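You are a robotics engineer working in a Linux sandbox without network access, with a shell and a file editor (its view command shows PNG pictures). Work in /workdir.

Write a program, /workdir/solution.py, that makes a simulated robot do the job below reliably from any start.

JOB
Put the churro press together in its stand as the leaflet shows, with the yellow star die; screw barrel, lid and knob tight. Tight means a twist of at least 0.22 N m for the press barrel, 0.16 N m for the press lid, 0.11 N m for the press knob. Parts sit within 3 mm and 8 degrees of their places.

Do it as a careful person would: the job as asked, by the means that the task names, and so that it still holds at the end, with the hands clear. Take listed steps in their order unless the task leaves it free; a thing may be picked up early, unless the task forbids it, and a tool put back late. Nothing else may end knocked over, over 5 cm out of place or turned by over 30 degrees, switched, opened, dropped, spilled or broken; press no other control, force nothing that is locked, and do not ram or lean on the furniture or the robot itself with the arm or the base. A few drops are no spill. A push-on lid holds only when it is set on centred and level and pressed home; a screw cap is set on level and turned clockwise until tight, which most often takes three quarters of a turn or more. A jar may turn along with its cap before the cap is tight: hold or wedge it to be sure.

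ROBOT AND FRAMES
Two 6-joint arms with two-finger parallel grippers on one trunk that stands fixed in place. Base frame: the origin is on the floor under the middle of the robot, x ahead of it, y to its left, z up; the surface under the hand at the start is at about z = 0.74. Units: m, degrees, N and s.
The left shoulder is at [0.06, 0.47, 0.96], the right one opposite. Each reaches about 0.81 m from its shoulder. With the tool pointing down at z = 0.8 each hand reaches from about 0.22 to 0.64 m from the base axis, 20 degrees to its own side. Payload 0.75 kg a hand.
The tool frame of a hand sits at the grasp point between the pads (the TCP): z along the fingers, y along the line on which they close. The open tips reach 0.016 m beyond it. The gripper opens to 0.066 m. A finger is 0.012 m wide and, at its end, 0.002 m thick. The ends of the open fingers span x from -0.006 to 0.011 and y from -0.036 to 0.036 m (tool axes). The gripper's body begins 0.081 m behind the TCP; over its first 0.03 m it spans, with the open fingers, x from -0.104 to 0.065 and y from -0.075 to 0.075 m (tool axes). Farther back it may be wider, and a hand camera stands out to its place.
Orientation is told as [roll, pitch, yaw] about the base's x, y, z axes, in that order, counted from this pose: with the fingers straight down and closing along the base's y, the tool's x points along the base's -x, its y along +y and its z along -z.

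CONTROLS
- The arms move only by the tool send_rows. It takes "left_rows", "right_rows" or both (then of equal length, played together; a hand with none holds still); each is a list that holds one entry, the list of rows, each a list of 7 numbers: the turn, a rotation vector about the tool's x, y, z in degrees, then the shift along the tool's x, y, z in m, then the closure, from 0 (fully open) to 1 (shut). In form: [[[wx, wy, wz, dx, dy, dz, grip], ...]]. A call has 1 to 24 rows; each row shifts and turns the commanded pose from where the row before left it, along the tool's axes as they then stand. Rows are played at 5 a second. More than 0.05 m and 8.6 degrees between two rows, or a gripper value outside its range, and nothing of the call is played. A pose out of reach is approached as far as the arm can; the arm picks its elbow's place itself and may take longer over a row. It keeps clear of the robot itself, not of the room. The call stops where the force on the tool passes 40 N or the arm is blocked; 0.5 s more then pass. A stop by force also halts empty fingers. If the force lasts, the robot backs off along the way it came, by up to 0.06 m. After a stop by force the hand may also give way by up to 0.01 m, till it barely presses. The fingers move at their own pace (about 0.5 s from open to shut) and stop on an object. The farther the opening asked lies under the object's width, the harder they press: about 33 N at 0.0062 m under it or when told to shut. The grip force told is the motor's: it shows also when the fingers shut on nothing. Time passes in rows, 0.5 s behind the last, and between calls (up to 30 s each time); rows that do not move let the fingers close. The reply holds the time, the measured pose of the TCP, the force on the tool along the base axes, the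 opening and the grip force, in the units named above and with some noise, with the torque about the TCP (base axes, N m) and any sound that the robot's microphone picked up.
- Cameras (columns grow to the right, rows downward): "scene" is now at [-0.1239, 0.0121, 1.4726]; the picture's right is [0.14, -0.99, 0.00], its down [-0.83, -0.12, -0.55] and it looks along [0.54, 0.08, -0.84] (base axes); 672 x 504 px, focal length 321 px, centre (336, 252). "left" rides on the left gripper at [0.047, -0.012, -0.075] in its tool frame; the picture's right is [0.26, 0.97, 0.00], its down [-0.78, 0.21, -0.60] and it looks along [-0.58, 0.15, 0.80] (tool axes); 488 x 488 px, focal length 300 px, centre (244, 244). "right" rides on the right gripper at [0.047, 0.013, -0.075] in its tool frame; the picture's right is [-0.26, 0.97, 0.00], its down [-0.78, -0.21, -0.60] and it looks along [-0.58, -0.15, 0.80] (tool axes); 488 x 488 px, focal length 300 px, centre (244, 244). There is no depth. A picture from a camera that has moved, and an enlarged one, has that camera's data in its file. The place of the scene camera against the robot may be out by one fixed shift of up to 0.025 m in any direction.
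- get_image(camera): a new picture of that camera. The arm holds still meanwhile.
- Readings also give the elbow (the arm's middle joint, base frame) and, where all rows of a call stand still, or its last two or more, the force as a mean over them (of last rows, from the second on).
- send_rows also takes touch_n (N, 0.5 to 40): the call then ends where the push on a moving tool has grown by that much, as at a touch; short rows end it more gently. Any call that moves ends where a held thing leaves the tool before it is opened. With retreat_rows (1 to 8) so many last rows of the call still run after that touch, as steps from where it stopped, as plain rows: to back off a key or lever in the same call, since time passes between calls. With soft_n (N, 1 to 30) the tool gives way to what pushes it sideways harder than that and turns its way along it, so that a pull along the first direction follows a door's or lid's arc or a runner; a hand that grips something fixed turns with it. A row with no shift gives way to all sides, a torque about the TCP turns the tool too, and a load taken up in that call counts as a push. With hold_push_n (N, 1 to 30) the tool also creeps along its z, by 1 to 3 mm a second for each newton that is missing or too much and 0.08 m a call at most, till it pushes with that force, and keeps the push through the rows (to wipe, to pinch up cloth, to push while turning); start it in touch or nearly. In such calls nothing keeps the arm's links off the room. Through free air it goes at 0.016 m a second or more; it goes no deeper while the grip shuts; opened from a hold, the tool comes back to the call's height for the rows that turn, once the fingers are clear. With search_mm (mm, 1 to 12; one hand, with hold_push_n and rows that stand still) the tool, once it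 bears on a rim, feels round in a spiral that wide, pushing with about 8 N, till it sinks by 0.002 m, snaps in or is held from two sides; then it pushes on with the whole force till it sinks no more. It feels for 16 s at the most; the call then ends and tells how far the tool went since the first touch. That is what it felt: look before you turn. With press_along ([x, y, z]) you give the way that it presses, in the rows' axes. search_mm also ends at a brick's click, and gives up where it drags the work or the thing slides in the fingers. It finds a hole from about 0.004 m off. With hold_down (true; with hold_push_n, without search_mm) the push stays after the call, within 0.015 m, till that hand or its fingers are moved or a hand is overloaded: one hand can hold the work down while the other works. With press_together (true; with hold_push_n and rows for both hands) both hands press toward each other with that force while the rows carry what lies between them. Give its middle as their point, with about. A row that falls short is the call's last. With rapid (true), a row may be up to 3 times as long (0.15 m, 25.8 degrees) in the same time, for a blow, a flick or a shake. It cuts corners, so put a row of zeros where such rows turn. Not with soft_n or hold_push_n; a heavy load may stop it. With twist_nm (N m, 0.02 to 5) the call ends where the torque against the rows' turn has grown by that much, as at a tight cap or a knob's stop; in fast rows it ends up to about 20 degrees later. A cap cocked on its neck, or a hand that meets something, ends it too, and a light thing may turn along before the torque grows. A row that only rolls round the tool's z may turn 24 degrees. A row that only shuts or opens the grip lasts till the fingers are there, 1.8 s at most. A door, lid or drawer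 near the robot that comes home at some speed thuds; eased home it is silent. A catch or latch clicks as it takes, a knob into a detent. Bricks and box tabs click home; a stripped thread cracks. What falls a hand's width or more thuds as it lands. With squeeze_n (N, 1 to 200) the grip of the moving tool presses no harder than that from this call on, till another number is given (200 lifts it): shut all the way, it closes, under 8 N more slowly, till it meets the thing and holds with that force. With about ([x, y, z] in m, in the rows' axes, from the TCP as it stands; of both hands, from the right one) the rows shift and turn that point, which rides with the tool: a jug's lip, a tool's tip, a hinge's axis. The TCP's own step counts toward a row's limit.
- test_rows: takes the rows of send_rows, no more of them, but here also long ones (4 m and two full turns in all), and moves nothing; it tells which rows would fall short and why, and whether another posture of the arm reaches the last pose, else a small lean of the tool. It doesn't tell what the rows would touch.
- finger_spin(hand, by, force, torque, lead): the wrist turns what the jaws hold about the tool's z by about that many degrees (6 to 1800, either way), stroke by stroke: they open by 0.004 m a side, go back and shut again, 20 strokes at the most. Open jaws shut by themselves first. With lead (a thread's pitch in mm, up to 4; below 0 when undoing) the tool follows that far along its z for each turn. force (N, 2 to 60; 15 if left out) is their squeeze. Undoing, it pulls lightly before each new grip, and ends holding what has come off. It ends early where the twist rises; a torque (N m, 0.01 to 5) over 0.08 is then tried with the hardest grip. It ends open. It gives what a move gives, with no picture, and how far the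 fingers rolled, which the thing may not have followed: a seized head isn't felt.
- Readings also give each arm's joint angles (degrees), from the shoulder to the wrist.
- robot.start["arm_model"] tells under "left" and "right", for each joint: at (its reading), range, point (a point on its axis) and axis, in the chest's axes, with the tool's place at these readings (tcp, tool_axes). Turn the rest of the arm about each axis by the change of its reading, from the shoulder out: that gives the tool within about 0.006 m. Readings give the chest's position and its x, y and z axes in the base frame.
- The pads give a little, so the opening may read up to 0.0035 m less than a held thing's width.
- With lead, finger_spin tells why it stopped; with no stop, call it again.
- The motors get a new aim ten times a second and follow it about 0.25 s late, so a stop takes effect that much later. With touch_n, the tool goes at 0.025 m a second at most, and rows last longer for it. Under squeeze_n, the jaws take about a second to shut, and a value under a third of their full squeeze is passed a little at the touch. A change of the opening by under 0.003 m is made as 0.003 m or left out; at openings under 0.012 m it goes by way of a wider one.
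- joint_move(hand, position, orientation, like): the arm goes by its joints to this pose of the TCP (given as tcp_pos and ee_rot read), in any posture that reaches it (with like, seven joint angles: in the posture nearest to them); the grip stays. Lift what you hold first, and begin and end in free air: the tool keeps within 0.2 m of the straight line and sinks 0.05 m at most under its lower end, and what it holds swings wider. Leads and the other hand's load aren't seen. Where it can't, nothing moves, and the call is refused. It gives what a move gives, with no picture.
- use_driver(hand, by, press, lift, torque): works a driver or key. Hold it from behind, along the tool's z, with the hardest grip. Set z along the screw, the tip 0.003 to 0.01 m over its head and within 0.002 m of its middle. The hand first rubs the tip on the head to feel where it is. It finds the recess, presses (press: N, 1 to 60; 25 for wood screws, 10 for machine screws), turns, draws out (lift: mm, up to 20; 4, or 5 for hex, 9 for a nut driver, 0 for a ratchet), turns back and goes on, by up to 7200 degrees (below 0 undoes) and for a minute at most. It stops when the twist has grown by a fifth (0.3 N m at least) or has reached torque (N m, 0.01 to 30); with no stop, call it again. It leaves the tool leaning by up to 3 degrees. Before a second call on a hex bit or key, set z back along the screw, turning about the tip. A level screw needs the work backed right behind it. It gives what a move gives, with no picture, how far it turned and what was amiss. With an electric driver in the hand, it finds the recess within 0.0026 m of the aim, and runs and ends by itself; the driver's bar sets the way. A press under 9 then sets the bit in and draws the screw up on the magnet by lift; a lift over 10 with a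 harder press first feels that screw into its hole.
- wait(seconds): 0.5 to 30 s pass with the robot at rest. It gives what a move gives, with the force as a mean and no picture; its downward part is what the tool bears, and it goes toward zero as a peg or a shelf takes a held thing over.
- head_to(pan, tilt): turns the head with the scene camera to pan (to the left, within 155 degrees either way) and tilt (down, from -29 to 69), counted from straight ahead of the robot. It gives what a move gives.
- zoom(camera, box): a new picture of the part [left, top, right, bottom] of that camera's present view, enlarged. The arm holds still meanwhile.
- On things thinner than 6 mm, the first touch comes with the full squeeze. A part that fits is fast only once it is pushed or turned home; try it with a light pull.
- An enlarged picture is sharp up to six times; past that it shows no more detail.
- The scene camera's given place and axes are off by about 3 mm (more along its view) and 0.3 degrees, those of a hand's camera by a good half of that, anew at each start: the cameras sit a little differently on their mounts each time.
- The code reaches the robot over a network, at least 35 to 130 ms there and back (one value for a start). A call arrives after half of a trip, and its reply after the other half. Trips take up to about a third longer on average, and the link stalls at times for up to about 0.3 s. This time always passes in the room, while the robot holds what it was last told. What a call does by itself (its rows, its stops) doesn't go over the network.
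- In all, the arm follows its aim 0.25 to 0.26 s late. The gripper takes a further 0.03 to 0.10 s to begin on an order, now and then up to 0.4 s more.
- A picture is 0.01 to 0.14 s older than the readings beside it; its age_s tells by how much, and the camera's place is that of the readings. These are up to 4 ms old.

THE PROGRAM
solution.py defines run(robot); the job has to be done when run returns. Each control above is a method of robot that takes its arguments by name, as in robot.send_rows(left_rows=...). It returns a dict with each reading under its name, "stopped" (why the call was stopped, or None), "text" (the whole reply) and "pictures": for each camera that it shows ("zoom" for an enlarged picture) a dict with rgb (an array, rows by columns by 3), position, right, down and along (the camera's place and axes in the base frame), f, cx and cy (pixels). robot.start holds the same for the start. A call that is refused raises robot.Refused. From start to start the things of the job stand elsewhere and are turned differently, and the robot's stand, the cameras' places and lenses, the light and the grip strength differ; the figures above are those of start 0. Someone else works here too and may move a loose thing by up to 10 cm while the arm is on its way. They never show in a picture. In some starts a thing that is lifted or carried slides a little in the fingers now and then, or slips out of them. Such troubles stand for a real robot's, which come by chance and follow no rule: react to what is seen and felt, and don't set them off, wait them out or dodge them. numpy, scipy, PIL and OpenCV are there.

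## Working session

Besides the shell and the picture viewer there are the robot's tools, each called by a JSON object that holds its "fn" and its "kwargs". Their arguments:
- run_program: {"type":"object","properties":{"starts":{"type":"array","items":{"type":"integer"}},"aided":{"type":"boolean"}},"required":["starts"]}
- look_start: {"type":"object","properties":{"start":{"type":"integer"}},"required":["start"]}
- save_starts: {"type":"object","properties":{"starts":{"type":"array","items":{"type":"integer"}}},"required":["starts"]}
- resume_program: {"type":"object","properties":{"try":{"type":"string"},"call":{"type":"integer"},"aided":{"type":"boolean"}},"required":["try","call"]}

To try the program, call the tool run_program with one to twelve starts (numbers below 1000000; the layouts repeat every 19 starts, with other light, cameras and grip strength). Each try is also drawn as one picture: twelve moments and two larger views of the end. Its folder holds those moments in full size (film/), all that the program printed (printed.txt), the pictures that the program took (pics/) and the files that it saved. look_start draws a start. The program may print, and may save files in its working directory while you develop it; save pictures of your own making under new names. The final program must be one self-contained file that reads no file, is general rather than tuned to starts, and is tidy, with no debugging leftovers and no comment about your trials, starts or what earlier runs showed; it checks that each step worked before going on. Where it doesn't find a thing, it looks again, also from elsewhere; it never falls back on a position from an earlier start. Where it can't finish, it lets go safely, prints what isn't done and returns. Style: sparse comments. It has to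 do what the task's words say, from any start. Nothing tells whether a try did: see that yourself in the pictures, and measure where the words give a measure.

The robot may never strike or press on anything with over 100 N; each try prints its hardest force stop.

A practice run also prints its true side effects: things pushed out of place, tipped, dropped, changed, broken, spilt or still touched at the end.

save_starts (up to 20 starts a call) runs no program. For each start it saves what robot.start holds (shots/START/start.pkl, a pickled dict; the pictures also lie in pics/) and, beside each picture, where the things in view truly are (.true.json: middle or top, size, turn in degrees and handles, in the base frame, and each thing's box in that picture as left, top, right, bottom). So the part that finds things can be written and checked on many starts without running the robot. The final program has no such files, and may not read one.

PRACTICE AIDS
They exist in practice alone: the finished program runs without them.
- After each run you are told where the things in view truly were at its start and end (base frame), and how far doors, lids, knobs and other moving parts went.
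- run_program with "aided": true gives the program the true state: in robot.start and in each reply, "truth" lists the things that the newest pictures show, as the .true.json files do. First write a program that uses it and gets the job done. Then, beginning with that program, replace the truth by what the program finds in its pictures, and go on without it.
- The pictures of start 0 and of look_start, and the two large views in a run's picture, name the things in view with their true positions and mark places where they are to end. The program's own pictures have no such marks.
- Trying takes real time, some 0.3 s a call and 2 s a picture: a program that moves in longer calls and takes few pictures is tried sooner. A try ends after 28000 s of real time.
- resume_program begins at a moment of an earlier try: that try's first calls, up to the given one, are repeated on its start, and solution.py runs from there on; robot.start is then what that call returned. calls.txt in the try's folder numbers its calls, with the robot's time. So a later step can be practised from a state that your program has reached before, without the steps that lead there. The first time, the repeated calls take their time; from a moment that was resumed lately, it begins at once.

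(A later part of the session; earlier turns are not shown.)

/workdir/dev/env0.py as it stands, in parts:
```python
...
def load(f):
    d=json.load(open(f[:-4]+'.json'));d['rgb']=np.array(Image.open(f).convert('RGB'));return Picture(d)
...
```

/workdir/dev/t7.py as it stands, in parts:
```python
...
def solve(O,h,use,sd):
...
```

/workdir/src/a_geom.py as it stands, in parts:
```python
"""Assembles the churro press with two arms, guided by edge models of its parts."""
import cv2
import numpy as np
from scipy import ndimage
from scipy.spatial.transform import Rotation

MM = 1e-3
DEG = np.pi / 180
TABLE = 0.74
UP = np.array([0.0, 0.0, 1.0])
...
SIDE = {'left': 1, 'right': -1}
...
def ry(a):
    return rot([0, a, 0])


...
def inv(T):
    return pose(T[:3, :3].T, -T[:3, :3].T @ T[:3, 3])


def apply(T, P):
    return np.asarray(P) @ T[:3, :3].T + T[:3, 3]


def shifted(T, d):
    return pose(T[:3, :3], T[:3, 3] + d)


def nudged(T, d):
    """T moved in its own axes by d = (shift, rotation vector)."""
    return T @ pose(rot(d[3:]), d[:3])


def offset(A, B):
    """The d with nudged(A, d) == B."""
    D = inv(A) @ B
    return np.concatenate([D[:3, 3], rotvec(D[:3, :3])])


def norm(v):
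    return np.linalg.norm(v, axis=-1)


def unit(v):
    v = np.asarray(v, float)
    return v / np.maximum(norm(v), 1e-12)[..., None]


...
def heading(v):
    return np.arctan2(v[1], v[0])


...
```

View /workdir/v/a.png

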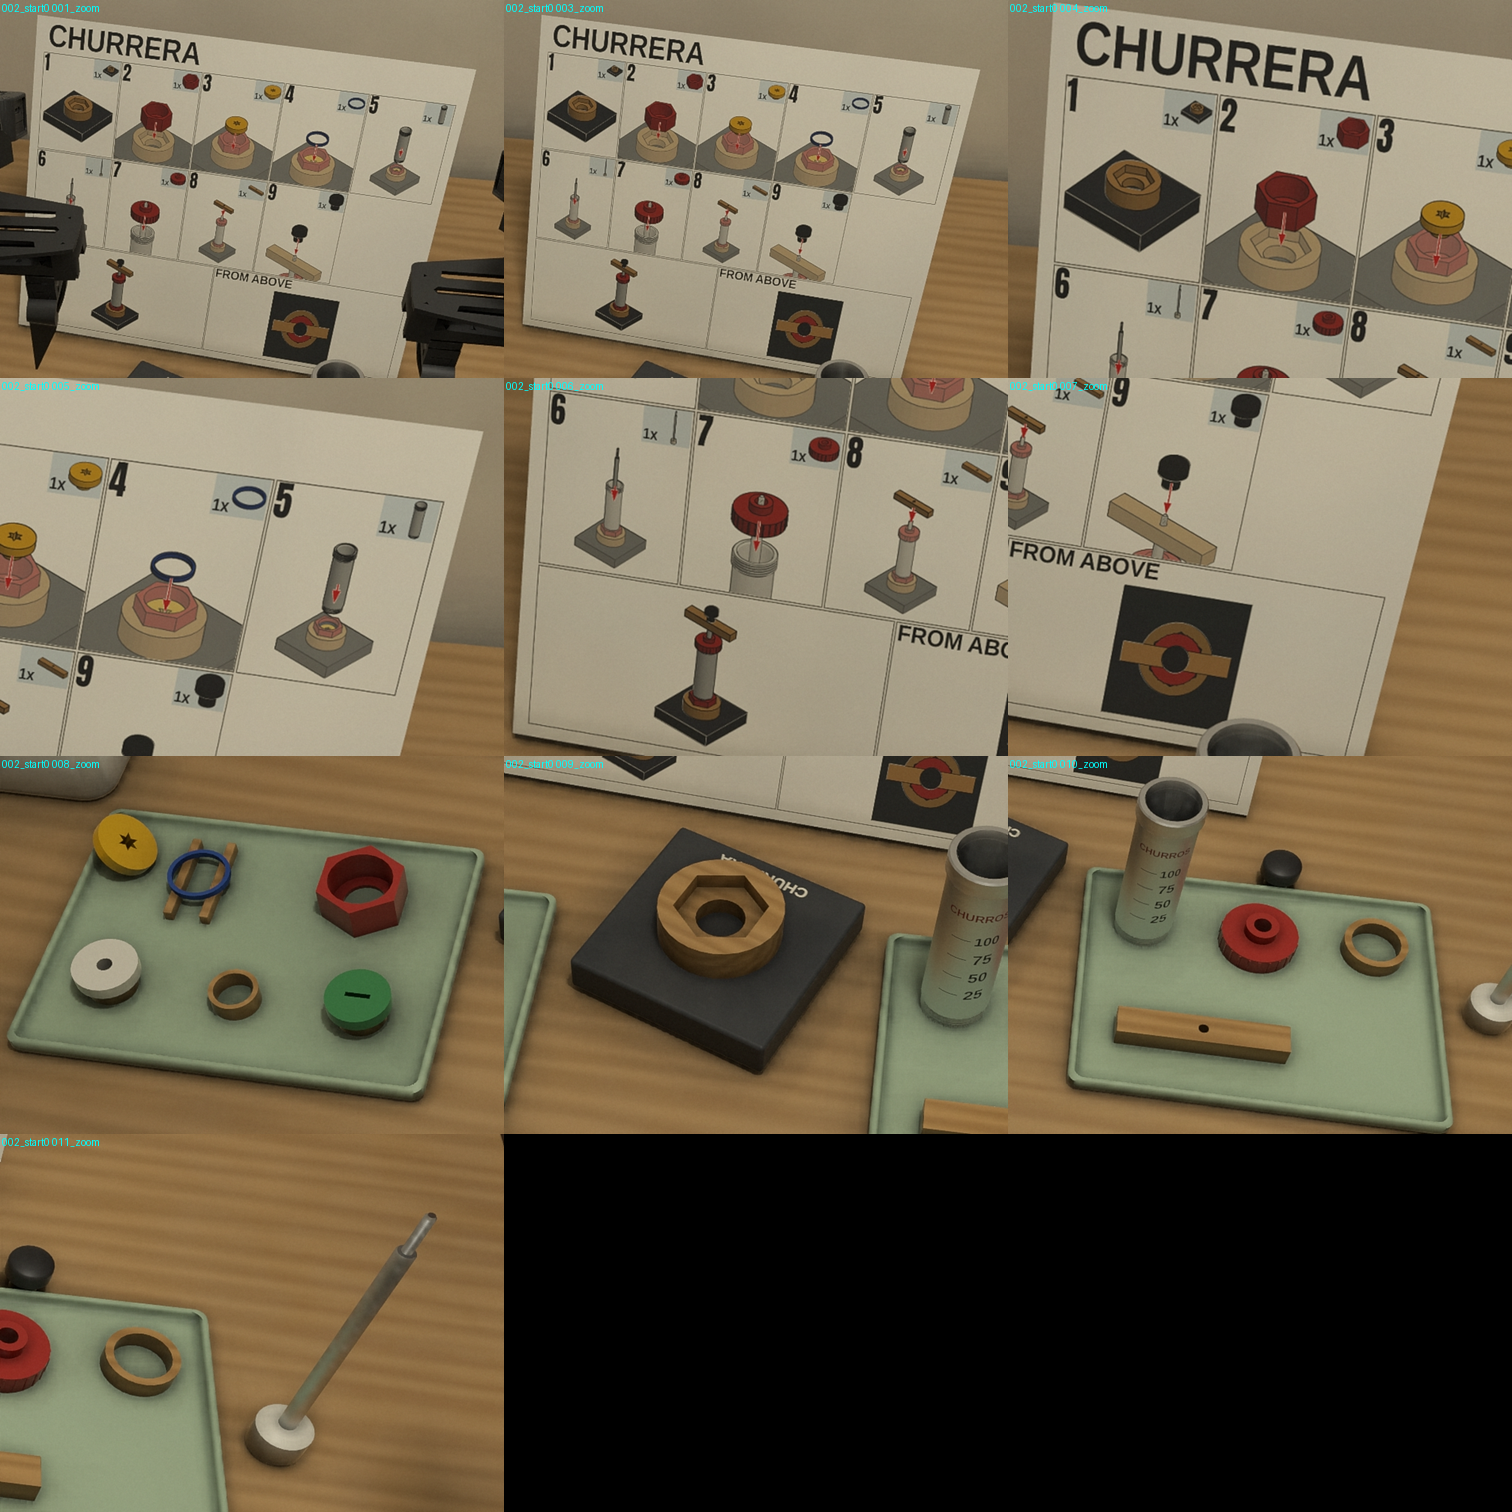

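```bash
cd /workdir && cat >> src/a_geom.py <<'EOF'
def skew(v):
    return np.cross(np.eye(3), np.asarray(v)[..., None, :])


def adjoint(T):
    """Carries a small motion from the axes of T to those of its parent."""
    A = np.kron(np.eye(2), T[:3, :3])
    A[:3, 3:] = skew(T[:3, 3]) @ T[:3, :3]
    return A


EOF
cat > src/b_kin.py <<'EOF'
# -------------------------------------------------------------- kinematics

SHOULDER = {hand: pose(p=[0.06, 0.47 * s, 0.96]) for hand, s in SIDE.items()}
LINKS = np.array([[0, 0, 0], [0, 0, 0], [0.05955, 0, 0.3], [0.2, 0, 0], [0.1, 0, 0], [0.1047, 0, 0]])
AXES = np.eye(3)[[2, 1, 1, 0, 1, 0]]
TURNS = skew(AXES)
FLANGE = pose(ry(np.pi / 2), [0.095, 0, 0])
LOWEST = np.radians([-150, -60, 30, -160, 20, -166])
HIGHEST = np.radians([150, 66, 168, 160, 118, 166])
OPENING = 0.066
FINGERTIP = 0.016
FINGER = MM * np.array([[x, y, z] for z, xs, thick in ((16, (-6, 7), 2), (-45, (-22, 22), 23), (-82, (-22, 22), 26))
                        for x in xs for y in (0, thick)])
MOUNT = {hand: pose(Rotation.from_matrix([[0.2535 * s, -0.777, -0.5765],
                                          [0.967, 0.204 * s, 0.151 * s],
                                          [0.0, -0.596, 0.803]]).as_matrix(), [0.0476, -0.0125 * s, -0.0758])
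         for hand, s in SIDE.items()}


def frames(q):
    """The six joints' frames and the tool's, seen from the shoulder."""
    q = (np.asarray(q) - [0, 0, np.pi / 2, 0, 0, 0])[..., None, None]
    A = np.zeros(q.shape[:-2] + (4, 4))
    A[..., :3, :3] = np.eye(3) + np.sin(q) * TURNS + (1 - np.cos(q)) * (TURNS @ TURNS)
    A[..., :3, 3], A[..., 3, 3] = LINKS, 1
    F = [A[..., 0, :, :]]
    for i in range(1, 6):
        F.append(F[-1] @ A[..., i, :, :])
    return np.stack(F + [F[-1] @ FLANGE], -3)


def joints(T):
    """The joint angles that give tool poses T, seen from the shoulder."""
    upper, bend, fore = norm(LINKS[2]), np.arctan2(LINKS[2, 0], LINKS[2, 2]), 0.3
    x, y, z = np.moveaxis(T[..., :3, 3] - (LINKS[5, 0] + FLANGE[0, 3]) * T[..., :3, 2], -1, 0)
    span = np.sqrt(x * x + y * y + z * z)
    rise = np.arccos(np.clip((upper ** 2 + span ** 2 - fore ** 2) / (2 * upper * span), -1, 1))
    elbow = np.arccos(np.clip((span ** 2 - upper ** 2 - fore ** 2) / (2 * upper * fore), -1, 1))
    q = np.stack([np.arctan2(y, x), np.arctan2(np.hypot(x, y), z) - rise - bend, elbow + bend] + 3 * [0 * x], -1)
    M = np.swapaxes(frames(q)[..., 2, :3, :3], -1, -2) @ T[..., :3, :3] @ FLANGE[:3, :3].T
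    q[..., 3] = np.arctan2(M[..., 1, 0], -M[..., 2, 0])
    q[..., 4] = np.arccos(np.clip(M[..., 0, 0], -1, 1))
    q[..., 5] = np.arctan2(M[..., 0, 1], M[..., 0, 2])
    return q


def leeway(q):
    """How far the joints are from their limits; below 0 where a pose is out of reach."""
    return np.minimum(q - LOWEST, HIGHEST - q).min(-1)


def jacobian(F, point):
    axes = np.einsum('ijk,ik->ij', F[:6, :3, :3], AXES)
    return np.c_[np.cross(axes, point - F[:6, :3, 3]), axes].T


def hand_balls(opening):
    """Balls (x, y, z, radius) that cover the gripper, in the tool's frame."""
    tip, root = FINGER[:4], FINGER[4:8]
    corners = np.array([tip + t * (root - tip) for t in (0, 0.07, 0.15, 0.25, 0.37, 0.5, 0.65, 0.82, 1, 1.2)])
    finger = np.concatenate([corners, (corners[:, :2] + corners[:, 2:]) / 2], 1).reshape(-1, 3)
    finger = np.c_[finger + [0, opening / 2, 0], np.zeros(len(finger))]
    rail = [[x, y, -0.1, 0.022] for x in (-0.014, 0.014) for y in np.linspace(-0.058, 0.058, 6)]
    housing = [[x, y, -0.103, 0.026] for x in (-0.082, -0.055, -0.03, 0.043) for y in (-0.025, 0, 0.025)]
    rest = [[0.05, 0, -0.085, 0.028], [-0.07, 0, -0.135, 0.04], [0, 0, -0.14, 0.05], [0, 0, -0.19, 0.045]]
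    return np.vstack([finger, finger * [1, -1, 1, 1], rail, housing, rest])


def arm_balls(F, balls):
    """The hand's balls and those of the links, for arms with frames F."""
    T = F[..., -1, :, :]
    hand = balls[:, :3] @ np.swapaxes(T[..., :3, :3], -1, -2) + T[..., None, :3, 3]
    shoulder, elbow, wrist = (F[..., i, None, :3, 3] for i in (1, 2, 4))
    t = np.linspace(0, 1, 8)[:, None]
    centres = np.concatenate([hand, elbow + t * (wrist - elbow), elbow + t[1:4] * (shoulder - elbow)], -2)
    return centres, np.r_[balls[:, 3], np.full(11, 0.042)]


EOF
cat > src/c_shapes.py <<'EOF'
# ------------------------------------------------------------------ shapes

def polygon(sides, flats):
    a = (np.arange(sides) + 0.5) * 2 * np.pi / sides
    return np.stack([np.cos(a), np.sin(a)], 1) * flats / 2 / np.cos(np.pi / sides)


def rectangle(x, y):
    return np.array([[x, y], [-x, y], [-x, -y], [x, -y]]) / 2


def faces(section):
    out = unit((np.roll(section, -1, 0) - section)[:, ::-1] * [1, -1])
    return out, (out * section).sum(1)


def outside(section, P):
    """How far points lie outside a section (a radius or a convex polygon)."""
    if np.ndim(section) == 0:
        return np.hypot(P[:, 0], P[:, 1]) - section
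    out, reach = faces(section)
    return (P[:, :2] @ out.T - reach).max(1)


def crossing(section, o, d, grow):
    """Where rays o + t d enter and leave an endless prism."""
    if np.ndim(section) == 0:
        a = np.maximum((d * d).sum(1), 1e-12)
        b = (o * d).sum(1) / a
        root = np.sqrt(np.maximum(b * b - ((o * o).sum(1) - (section + grow) ** 2) / a, 0))
        return -b - root, -b + root
    out, reach = faces(section)
    rate = d @ out.T + 1e-12
    t = (reach + grow - o @ out.T) / rate
    return np.where(rate < 0, t, -9).max(1), np.where(rate > 0, t, 9).min(1)


class Shape:
    """A stack of hollow prisms along z, with the edges that show in pictures. Given in mm."""

    def __init__(self):
        self.solids = []
        self.edges = np.zeros((0, 13))

    def solid(self, section, z0, z1, hole=None):
        self.solids.append((section * MM, z0 * MM, z1 * MM, None if hole is None else hole * MM))
        self.height = max(solid[2] for solid in self.solids)
        self.radius = max(np.max(norm(np.atleast_1d(solid[0]))) for solid in self.solids)
        return self

    def edge(self, P, along, radius=0, first=0, second=0):
        """Points of an edge, rounded by radius between the normals of its two faces."""
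        columns = [P * MM, along + 0 * P, first + 0 * P, second + 0 * P, np.full((len(P), 1), radius * MM)]
        self.edges = np.vstack([self.edges, np.hstack(columns)])
        return self

    def rim(self, section, z, n, radius=0):
        if np.ndim(section) == 0:
            a = np.linspace(0, 2 * np.pi, n, endpoint=False)
            out = np.stack([np.cos(a), np.sin(a), 0 * a], 1)
            return self.edge(out * (section - radius) + UP * (z - radius), np.cross(UP, out), radius, out, UP)
        corners = np.c_[section, np.full(len(section), z)]
        t = np.linspace(0.07, 0.93, n)[:, None]
        for A, B in zip(corners, np.roll(corners, -1, 0)):
            out = unit(np.cross(B - A, UP))
            self.edge(A + t * (B - A) - radius * (out + UP), unit(B - A), radius, out, UP)
        return self

    def wall(self, section, z0, z1, n):
        Z = np.linspace(z0, z1, n + 2)[1:-1, None] * UP
        if np.ndim(section) == 0:
            return self.edge(Z, UP, section).edge(Z, -UP, section)
        for corner in section:
            self.edge(Z + [*corner, 0], UP)
        return self

    def distance(self, P):
        least = np.full(len(P), 9.0)
        for section, z0, z1, hole in self.solids:
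            side = outside(section, P) if hole is None else np.maximum(outside(section, P), -outside(hole, P))
            end = np.maximum(z0 - P[:, 2], P[:, 2] - z1)
            least = np.minimum(least, np.where((side > 0) & (end > 0), np.hypot(side, end), np.maximum(side, end)))
        return least

    def hides(self, P, eye, grow=-0.15 * MM):
        d = eye - P
        hidden = np.zeros(len(P), bool)
        for section, z0, z1, hole in self.solids:
            a, b = crossing(section, P[:, :2], d[:, :2], grow)
            t = (np.array([[z0 - grow], [z1 + grow]]) - P[:, 2]) / (d[:, 2] + 1e-12)
            a, b = np.maximum(np.maximum(a, t.min(0)), 0), np.minimum(np.minimum(b, t.max(0)), 1)
            hit = b > a
            if hole is not None:
                c, e = crossing(hole, P[:, :2], d[:, :2], -grow)
                hit &= (c > a) | (e < b)
            hidden |= hit
        return hidden

    def outline(self, eye):
        """The edge points that show from eye, and their directions."""
        P, along, first, second, radius = np.split(self.edges, [3, 6, 9, 12], 1)
        view = eye - P
        view = view - along * (view * along).sum(1)[:, None]
        n = unit(np.cross(along, view))
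        n *= np.where((n * (first + second)).sum(1) < 0, -1, 1)[:, None]
        s = np.minimum(radius / np.maximum(norm(view), 1e-9)[:, None], 1)
        n = n * np.sqrt(1 - s * s) + unit(view) * s
        P = P + radius * n
        ok = (radius[:, 0] == 0) | (((n * first).sum(1) >= 0) & ((n * second).sum(1) >= 0))
        ok &= ~self.hides(P, eye)
        return P[ok], along[ok]

    def skin(self):
        """Points all over the outside."""
        rings = []
        for section, z0, z1, _ in self.solids:
            if np.ndim(section) == 0:
                round_it = unit(polygon(16, 1)) * section
            else:
                round_it = np.vstack([section + t * (np.roll(section, 1, 0) - section) for t in np.arange(6) / 6])
            for z in np.linspace(z0, z1, 2 + int((z1 - z0) / 0.025)):
                rings.append(np.c_[round_it, np.full(len(round_it), z)])
        return np.vstack(rings)


def model_parts():
    nut, socket, plank = polygon(6, 51), polygon(6, 52.15), rectangle(119.7, 21.8)
    return {
        'stand': Shape().solid(rectangle(137.2, 137.2), 0, 26.6).solid(40, 27, 39.75, 15.7)
        .solid(40, 38.75, 50.6, socket).rim(rectangle(140, 140), 28, 20, 4).rim(40, 50.6, 64).rim(40, 28, 64)
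        .wall(40, 28, 50.6, 8).rim(socket, 50.6, 12).rim(socket, 39.75, 12).rim(15.7, 39.75, 40).rim(15.7, 28, 40),
        'ring': Shape().solid(nut, 0, 2.9, 13.9).solid(nut, 0, 23.8, 21.06).rim(nut, 23.8, 12).rim(nut, 0, 12)
        .wall(nut, 0, 23.8, 8).rim(21.06, 23.8, 64).rim(13.9, 2.9, 40).rim(13.9, 0, 40).rim(21.06, 2.9, 40),
        'die': Shape().solid(20.4, 9.7, 17.8).solid(11, 0, 17.8).rim(20.4, 17.8, 64).rim(20.4, 9.7, 64)
        .wall(20.4, 9.7, 17.8, 3).rim(11, 0, 32).wall(11, 0, 9.7, 4),
        'seal': Shape().solid(20.35, 0, 3.7, 17.43).rim(20.35, 3.7, 64).rim(20.35, 0, 64).rim(17.43, 3.7, 64)
        .rim(17.43, 0, 64),
        'barrel': Shape().solid(20.5, 0, 12, 19).solid(21.47, 10, 129.5, 19).solid(23.55, 116, 128, 19)
        .rim(19, 129.5, 64).rim(22.6, 129.5, 64).wall(23.55, 116, 128, 5).wall(21.47, 12, 116, 30).rim(20.5, 0, 64),
        'piston': Shape().solid(16.9, 0, 16.3).solid(5.3, 0, 171).solid(2.92, 0, 195).rim(16.9, 16.3, 64)
        .rim(16.9, 0, 64).wall(16.9, 0, 16.3, 8).wall(5.3, 16.3, 171, 60).rim(5.3, 171, 24).wall(2.92, 171, 195, 12)
        .rim(2.92, 195, 16).rim(5.3, 16.3, 24),
        'lid': Shape().solid(27.9, 0, 13.5, 6.42).solid(11.9, 12.5, 21.5, 6.42).rim(27.9, 13.5, 64).rim(27.9, 0, 64)
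        .wall(27.9, 0, 13.5, 4).rim(11.9, 21.5, 40).rim(11.9, 13.5, 40).rim(6.42, 21.5, 32),
        'bar': Shape().solid(plank, 0, 15.5, 3.55).rim(plank, 15.5, 20).rim(plank, 0, 20).wall(plank, 0, 15.5, 4)
        .rim(3.55, 15.5, 24),
        'knob': Shape().solid(14.1, 14.1, 23.4).solid(14.85, 14.1, 22).solid(9.4, 0, 16).rim(14.85, 24.2, 64, 2.2)
        .rim(14.85, 14.1, 64).wall(14.85, 14.1, 22, 4).rim(9.4, 0, 40).wall(9.4, 0, 14.1, 5),
    }


SHAPES = model_parts()


EOF
cat > src/d_vision.py <<'EOF'
# ---------------------------------------------------------------- pictures

FRAME = {'scene': np.array([672, 504]), 'left': np.array([488, 488]), 'right': np.array([488, 488])}
FINGER_FACES = np.unique(ConvexHull(FINGER).equations.round(6), axis=0)
Fit = namedtuple('Fit', 'T info score share')


def fingers_hide(P, eye, opening):
    """Which points the fingers hide from eye, all in the tool's frame."""
    hidden = np.zeros(len(P), bool)
    for side in (1, -1):
        A, B = (X * [1, side, 1] - [0, opening / 2, 0] for X in (P, eye))
        rate = (B - A) @ FINGER_FACES[:, :3].T + 1e-12
        t = (1.5 * MM - FINGER_FACES[:, 3] - A @ FINGER_FACES[:, :3].T) / rate
        hidden |= np.where(rate < 0, t, 0).max(1).clip(0) < np.where(rate > 0, t, 1).min(1).clip(None, 1)
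    return hidden


def balls_hide(P, eye, centres, radii):
    rays, C = unit(P - eye), centres - eye
    along = np.clip(rays @ C.T, 0, norm(P - eye)[:, None])
    return (norm(C - along[..., None] * rays[:, None]) < radii).any(1)


class Picture:
    """A picture with its edges. Poses and points are in the camera's frame."""

    def __init__(self, data):
        self.rgb = np.asarray(data['rgb'], np.uint8)
        self.f, self.centre = data['f'], np.array([data['cx'], data['cy']]) - 0.5
        self.size = np.array(self.rgb.shape[1::-1])
        r, g, b = cv2.split(cv2.GaussianBlur(np.sqrt(self.rgb.astype(np.float32) / 255 + 0.02), (0, 0), 0.9))
        tones = cv2.merge([(r + g + b) / 3, r - g, 0.4 * (r + g) - 0.8 * b])
        self.gx, self.gy = cv2.Sobel(tones, -1, 1, 0) / 8, cv2.Sobel(tones, -1, 0, 1) / 8

    def pixels(self, P):
        return self.centre + self.f * P[..., :2] / np.maximum(P[..., 2:], 1e-3)

    def inside(self, uv, border=3):
        return ((uv > border) & (uv < self.size - 1 - border)).all(-1)

    @cached_property
    def edge_maps(self):
        """Blurred edge strength in twelve directions."""
        xx, xy, yy = ((a * b).sum(-1) for a, b in ((self.gx, self.gx), (self.gx, self.gy), (self.gy, self.gy)))
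        maps = []
        for k in range(12):
            c, s = math.cos(k * math.pi / 12), math.sin(k * math.pi / 12)
            across = np.maximum(xx * c * c + 2 * xy * c * s + yy * s * s, 0)
            e = np.maximum(np.sqrt(across) - 1.5 * np.sqrt(np.maximum(xx + yy - across, 0)) - 0.002, 0)
            maps.append(cv2.GaussianBlur(cv2.dilate(e / (e + 0.012), np.ones((5, 5))), (0, 0), 2.5))
        return np.array(maps)

    def outline(self, shape, T, hidden):
        """Visible edge points, their pixels and normals, and their share of the whole outline."""
        P, along = shape.outline(inv(T)[:3, 3])
        Q = apply(T, P)
        uv = self.pixels(Q)
        normals = unit(self.pixels(Q + 1e-4 * along @ T[:3, :3].T) - uv)[:, ::-1] * [1, -1]
        ok = self.inside(uv) & ~hidden(Q)
        return P[ok], uv[ok], normals[ok], ok.sum() / max(len(ok), 1)

    def slide(self, shape, T, hidden, reach):
        """Moves a pose across the picture, by reach pixels at most, to where its outline fits best."""
        P, uv, normals, _ = self.outline(shape, T, hidden)
        if len(P) < 12:
            return T
        maps = np.pad(self.edge_maps, ((0, 0), (reach, reach), (reach, reach)))
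        bins = np.round(heading(normals.T) / np.pi * 12).astype(int) % 12
        votes = sum(maps[k, v:v + 2 * reach + 1, u:u + 2 * reach + 1] for (u, v), k in zip(uv.round().astype(int), bins))
        v, u = np.unravel_index(votes.argmax(), votes.shape)
        return shifted(T, np.array([u - reach, v - reach, 0]) * apply(T, P)[:, 2].mean() / self.f)

    def nearest_edges(self, uv, normals, reach):
        """How far along its normal each point finds an edge, and how surely."""
        s = np.arange(-reach - 0.5, reach + 0.6, 0.5)
        line = (uv[:, None] + normals[:, None] * s[None, :, None]).astype(np.float32)
        gx, gy = (cv2.remap(g, line, None, cv2.INTER_CUBIC) for g in (self.gx, self.gy))
        nx, ny = normals[:, None, :1], normals[:, None, 1:]
        E = np.maximum(norm(gx * nx + gy * ny) - norm(gx * ny - gy * nx), 0)
        mid = E[:, 1:-1]
        peaks = ((mid >= E[:, :-2]) & (mid > E[:, 2:])) * mid / (mid + 0.03) * np.exp(-(s[1:-1] / reach) ** 2)
        j = peaks.argmax(1) + 1
        a, b, c = (E[np.arange(len(j)), j + k] for k in (-1, 0, 1))
        away = s[j] + 0.25 * np.clip((a - c) / np.minimum(a - 2 * b + c, -1e-9), -1, 1)
        return away, (peaks.max(1) > 0) * b * b / (b * b + 0.007 ** 2)

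    def fit(self, shape, T, hidden, doubt, reaches=(12, 8, 6, 4, 3, 2, 2)):
        """Pulls a pose, of covariance doubt, onto the edges near its outline."""
        first, stiffness = T, np.linalg.inv(doubt)
        for reach in reaches:
            P, uv, normals, share = self.outline(shape, T, hidden)
            if len(P) < 16:
                return Fit(T, np.zeros((6, 6)), 0.0, 0.0)
            away, sure = self.nearest_edges(uv, normals, reach)
            Q = apply(T, P)
            g = np.c_[normals, -(normals * Q[:, :2]).sum(1) / Q[:, 2]] * (self.f / Q[:, 2:]) @ T[:3, :3]
            J = np.c_[g, np.cross(P, g)]
            noise = np.hypot(0.35, 0.08 * MM * self.f / Q[:, 2].mean())
            pull, d = stiffness @ offset(T, first), np.zeros(6)
            for _ in range(4):
                w = sure / (1 + ((away - J @ d) / (0.3 * reach + 0.1)) ** 2) ** 2 * min(1, 30 / len(P)) / noise ** 2
                info = (J.T * w) @ J
                d = np.linalg.solve(info + stiffness, (J.T * w) @ away + pull)
            T = nudged(T, d)
        return Fit(T, info, float((sure * (abs(away - J @ d) < 2.5 * noise + 0.2)).mean()), share)


EOF
cat > src/e_world.py <<'EOF'
# ------------------------------------------------------------- world model

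def covariance(mm, degrees, R=np.eye(3)):
    """Of a pose with axes R, from its doubt along and about its parent's axes."""
    sd = np.r_[np.ones(3) * mm * MM, np.ones(3) * degrees * DEG]
    A = np.kron(np.eye(2), R)
    return A.T @ np.diag(sd ** 2) @ A


class Sight:
    """A part's pose as one camera saw it, linearised about the present estimate."""

    def __init__(self, eye, thing, fit):
        self.eye, self.thing, self.T, self.at = eye, thing, fit.T, None
        ray = np.r_[0.002 * inv(fit.T)[:3, 3], 0, 0, 0]
        floor = covariance(0.15, 0.12) + np.outer(ray, ray)
        self.info = np.linalg.inv(np.linalg.inv(fit.info + 1e-2 * np.eye(6)) + floor)

    def error(self, world):
        if self.at is None or abs(world.x[self.index] - self.at).max() > 0.002:
            T, self.J, self.index = world.predict(self.eye, self.thing)
            self.miss, self.at = offset(self.T, T), world.x[self.index]
        return self.miss + self.J @ (world.x[self.index] - self.at)


class World:
    """Where the parts are, and how arms and cameras differ from their readings, fitted to all sightings."""

    def __init__(self):
        self.x, self.cov, self.prior = np.zeros(0), np.zeros((0, 0)), np.zeros((0, 0))
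        self.slot, self.guess, self.sights = {}, [], []
        self.holder, self.fixtures = {}, {}
        self.q, self.opening = {}, {}
        for hand in SIDE:
            self.unknown((hand, 'joints'), None, np.diag(np.radians([1.2, 0.8, 0.8, 3, 2, 3]) ** 2))
            self.unknown((hand, 'base'), SHOULDER[hand], covariance([3, 3, 2], [0.35, 0.35, 0.01]))
            self.unknown(hand, MOUNT[hand], covariance(1.8, 0.2))

    def unknown(self, key, T, cov):
        self.slot[key] = len(self.guess)
        self.guess.append(T)
        self.x = np.r_[self.x, np.zeros(6)]
        self.cov, self.prior = block_diag(self.cov, cov), block_diag(self.prior, np.linalg.inv(cov))

    def put(self, name, T, mm, degrees, holder=None):
        """From now on the part is about at T, in the room or in the holder's frame."""
        self.holder[name] = holder
        self.unknown(name, T, covariance(mm, degrees, T[:3, :3]))

    def value(self, slot):
        return nudged(self.guess[slot], self.x[6 * slot:6 * slot + 6])

    def local(self, key):
        return self.value(self.slot[key])

    def zeros(self, hand):
        return self.x.reshape(-1, 6)[self.slot[hand, 'joints']]

    def links(self, hand, q=None):
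        return self.local((hand, 'base')) @ frames((self.q[hand] if q is None else q) + self.zeros(hand))

    def tool(self, hand, q=None):
        return self.links(hand, q)[..., -1, :, :]

    def joints(self, hand, T):
        return joints(inv(self.local((hand, 'base'))) @ T) - self.zeros(hand)

    def carrier(self, key):
        hand = key if key in SIDE else self.holder.get(key)
        return self.slot[key], hand, self.q.get(hand)

    def pose(self, key):
        """Of a part or a camera, in the room."""
        slot, hand, q = self.carrier(key)
        return self.tool(hand, q) @ self.value(slot) if hand else self.value(slot)

    def held(self, hand):
        return next((name for name, holder in self.holder.items() if holder == hand), None)

    def chain(self, slot, hand, q):
        T, motions = self.value(slot), {}
        if hand:
            F = self.links(hand, q)
            T = F[-1] @ T
            motions = {self.slot[hand, 'base']: adjoint(self.local((hand, 'base'))),
                       self.slot[hand, 'joints']: jacobian(F, np.zeros(3))}
        return T, {**motions, slot: adjoint(T)}

    def predict(self, eye, thing):
        """A thing's pose in a camera's frame, and its derivative by the unknowns at index."""
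        (C, ours), (T, its) = self.chain(*eye), self.chain(*thing)
        slots = sorted({*ours, *its})
        J = adjoint(inv(T)) @ np.hstack([its.get(k, 0) - ours.get(k, 0) for k in slots])
        return inv(C) @ T, J, (6 * np.array(slots)[:, None] + np.arange(6)).ravel()

    def expect(self, camera, name, q=None):
        eye = self.carrier(camera) if q is None else (self.slot[camera], camera, q)
        T, J, index = self.predict(eye, self.carrier(name))
        return T, J @ self.cov[np.ix_(index, index)] @ J.T

    def surprise(self, camera, name, fit):
        sight = Sight(self.carrier(camera), self.carrier(name), fit)
        miss = sight.error(self)
        return miss @ np.linalg.solve(self.expect(camera, name)[1] + np.linalg.inv(sight.info), miss)

    def learn(self, camera, name, fit):
        self.sights.append(Sight(self.carrier(camera), self.carrier(name), fit))
        for round_ in range(3):
            H, g = self.prior.copy(), self.prior @ self.x
            for sight in self.sights:
                miss = sight.error(self)
                new = round_ == 0 and sight is self.sights[-1]
                A = sight.J.T @ sight.info / (1 if new else 1 + miss @ sight.info @ miss / 15)
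                H[np.ix_(sight.index, sight.index)] += A @ sight.J
                g[sight.index] += A @ miss
            self.x = self.x - np.linalg.solve(H, g)
        self.cov = np.linalg.inv(H)

    def bodies(self, skip=()):
        parts = [(SHAPES[name], self.pose(name)) for name in self.holder if name not in skip]
        return parts + [body for name, body in self.fixtures.items() if name not in skip]

    def room(self, centres, radii, skip=()):
        """The least distance, up to 5 cm, from each set of balls to the things in the room."""
        P = centres.reshape(-1, 3)
        r = np.broadcast_to(radii, centres.shape[:-1]).ravel()
        least = np.minimum(P[:, 2] - r - TABLE, 0.05)
        for shape, T in self.bodies(skip):
            middle, size = apply(T, UP * shape.height / 2), np.hypot(shape.radius, shape.height / 2) + 0.05
            near = np.flatnonzero(abs(P[:, 1] - middle[1]) < size + r)
            near = near[norm(P[near] - middle) < size + r[near]]
            least[near] = np.minimum(least[near], shape.distance(apply(inv(T), P[near])) - r[near])
        return least.reshape(centres.shape[:-1]).min(-1)

    def screen(self, camera, skip):
        """A function that tells which points, in the camera's frame, something else hides."""
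        C = self.pose(camera)
        bodies = [(shape, inv(T) @ C) for shape, T in self.bodies(skip) if not getattr(shape, 'zone', False)]
        hands = [(inv(self.tool(hand)) @ C, self.opening[hand]) for hand in SIDE]
        arms = [arm_balls(self.links(hand), hand_balls(0)) for hand in SIDE if hand != camera]

        def hidden(Q):
            masks = [shape.hides(apply(M, Q), M[:3, 3], 0.2 * MM) for shape, M in bodies]
            masks += [fingers_hide(apply(M, Q), M[:3, 3], opening) for M, opening in hands]
            masks += [balls_hide(apply(C, Q), C[:3, 3], centres[r > 0], r[r > 0]) for centres, r in arms]
            return np.any(masks, 0)
        return hidden


EOF
python3 - <<'EOF'
s=open('/workdir/src/a_geom.py').read()
s=s.replace('''import cv2
import numpy as np
from scipy import ndimage
''','''import math
from collections import namedtuple
from functools import cached_property

import cv2
import numpy as np
from scipy import ndimage
from scipy.linalg import block_diag
from scipy.spatial import ConvexHull
''')
open('/workdir/src/a_geom.py','w').write(s)
EOF
grep -h "" runs/009_start2/calls.txt | head -5; python3 - <<'EOF'
import pickle
L=pickle.load(open('/workdir/runs/005_start1/log.pkl','rb'))
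seen=set()
for e in L:
    if e['name'] not in seen:
        seen.add(e['name']);print(e['name'],e['r']['text'][:900],'\n')
EOF
```

```text
1 4.2 s send_rows
2 5.4 s send_rows
3 6.4 s send_rows
4 7.5 s send_rows
5 8.5 s send_rows
send_rows clock: 3.2
left_tcp_pos: [0.2998, 0.4212, 1.056]
left_ee_rot: [-0.7, 0.6, 0.0]
left_wrist_force: [10.6, -3.5, 7.3]
left_moment: [0.2, 0.33, 0.0]
left_gripper_width: 0.066
left_grip_force: 0.0
left_joint angles: [10.8, -21.3, 0.0, 112.4, 0.8, 89.4, 10.8]
left_elbow: [0.007, 0.4801, 1.2611]
right_tcp_pos: [0.4232, -0.2862, 1.0452]
right_ee_rot: [-0.4, 0.6, 0.0]
right_wrist_force: [-1.9, -1.2, -1.2]
right_moment: [0.09, -0.16, 0.03]
right_gripper_width: 0.066
right_grip_force: 0.0
right_joint angles: [26.9, 9.8, 0.0, 80.4, -0.1, 90.6, 26.8]
right_elbow: [0.158, -0.4199, 1.2459]
left joints allow a turn about the tool's z of: [180.0, -160.0]
chest position: [-0.0001, 0.0, 0.9601]
chest axes: [[1.0, 0.0, 0.0], [0.0, 1.0, 0.0], [0.0, 0.0, 1.0]]
head pan, tilt: [3.6, 52.4] 

head_to clock: 6.5
left_tcp_pos: [0.2998, 0.4212, 1.056]
left_ee_rot: [-0.7, 0.5, 0.0]
left_wrist_force: [11.3, -3.4, 6.0]
left_moment: [0.15, 0.34, 0.02]
left_gripper_width: 0.066
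left_grip_force: 0.0
left_joint angles: [10.8, -21.4, 0.0, 112.4, 0.8, 89.4, 10.8]
left_elbow: [0.007, 0.4801, 1.2611]
right_tcp_pos: [0.3026, -0.4208, 1.0587]
right_ee_rot: [0.1, -0.1, 0.1]
right_wrist_force: [13.4, 4.1, 3.8]
right_moment: [-0.04, -0.5, -0.02]
right_gripper_width: 0.066
right_grip_force: 0.1
right_joint angles: [11.4, -21.2, 0.0, 111.8, 0.1, 89.3, 11.2]
right_elbow: [0.0079, -0.48, 1.2609]
chest position: [-0.0001, 0.0, 0.9601]
chest axes: [[1.0, 0.0, 0.0], [0.0, 1.0, 0.0], [0.0, 0.0, 1.0]]
head pan, tilt: [5.1, 52.0] 

get_image taken 

zoom 6.00 times; it has an f, cx and cy of its own 
```

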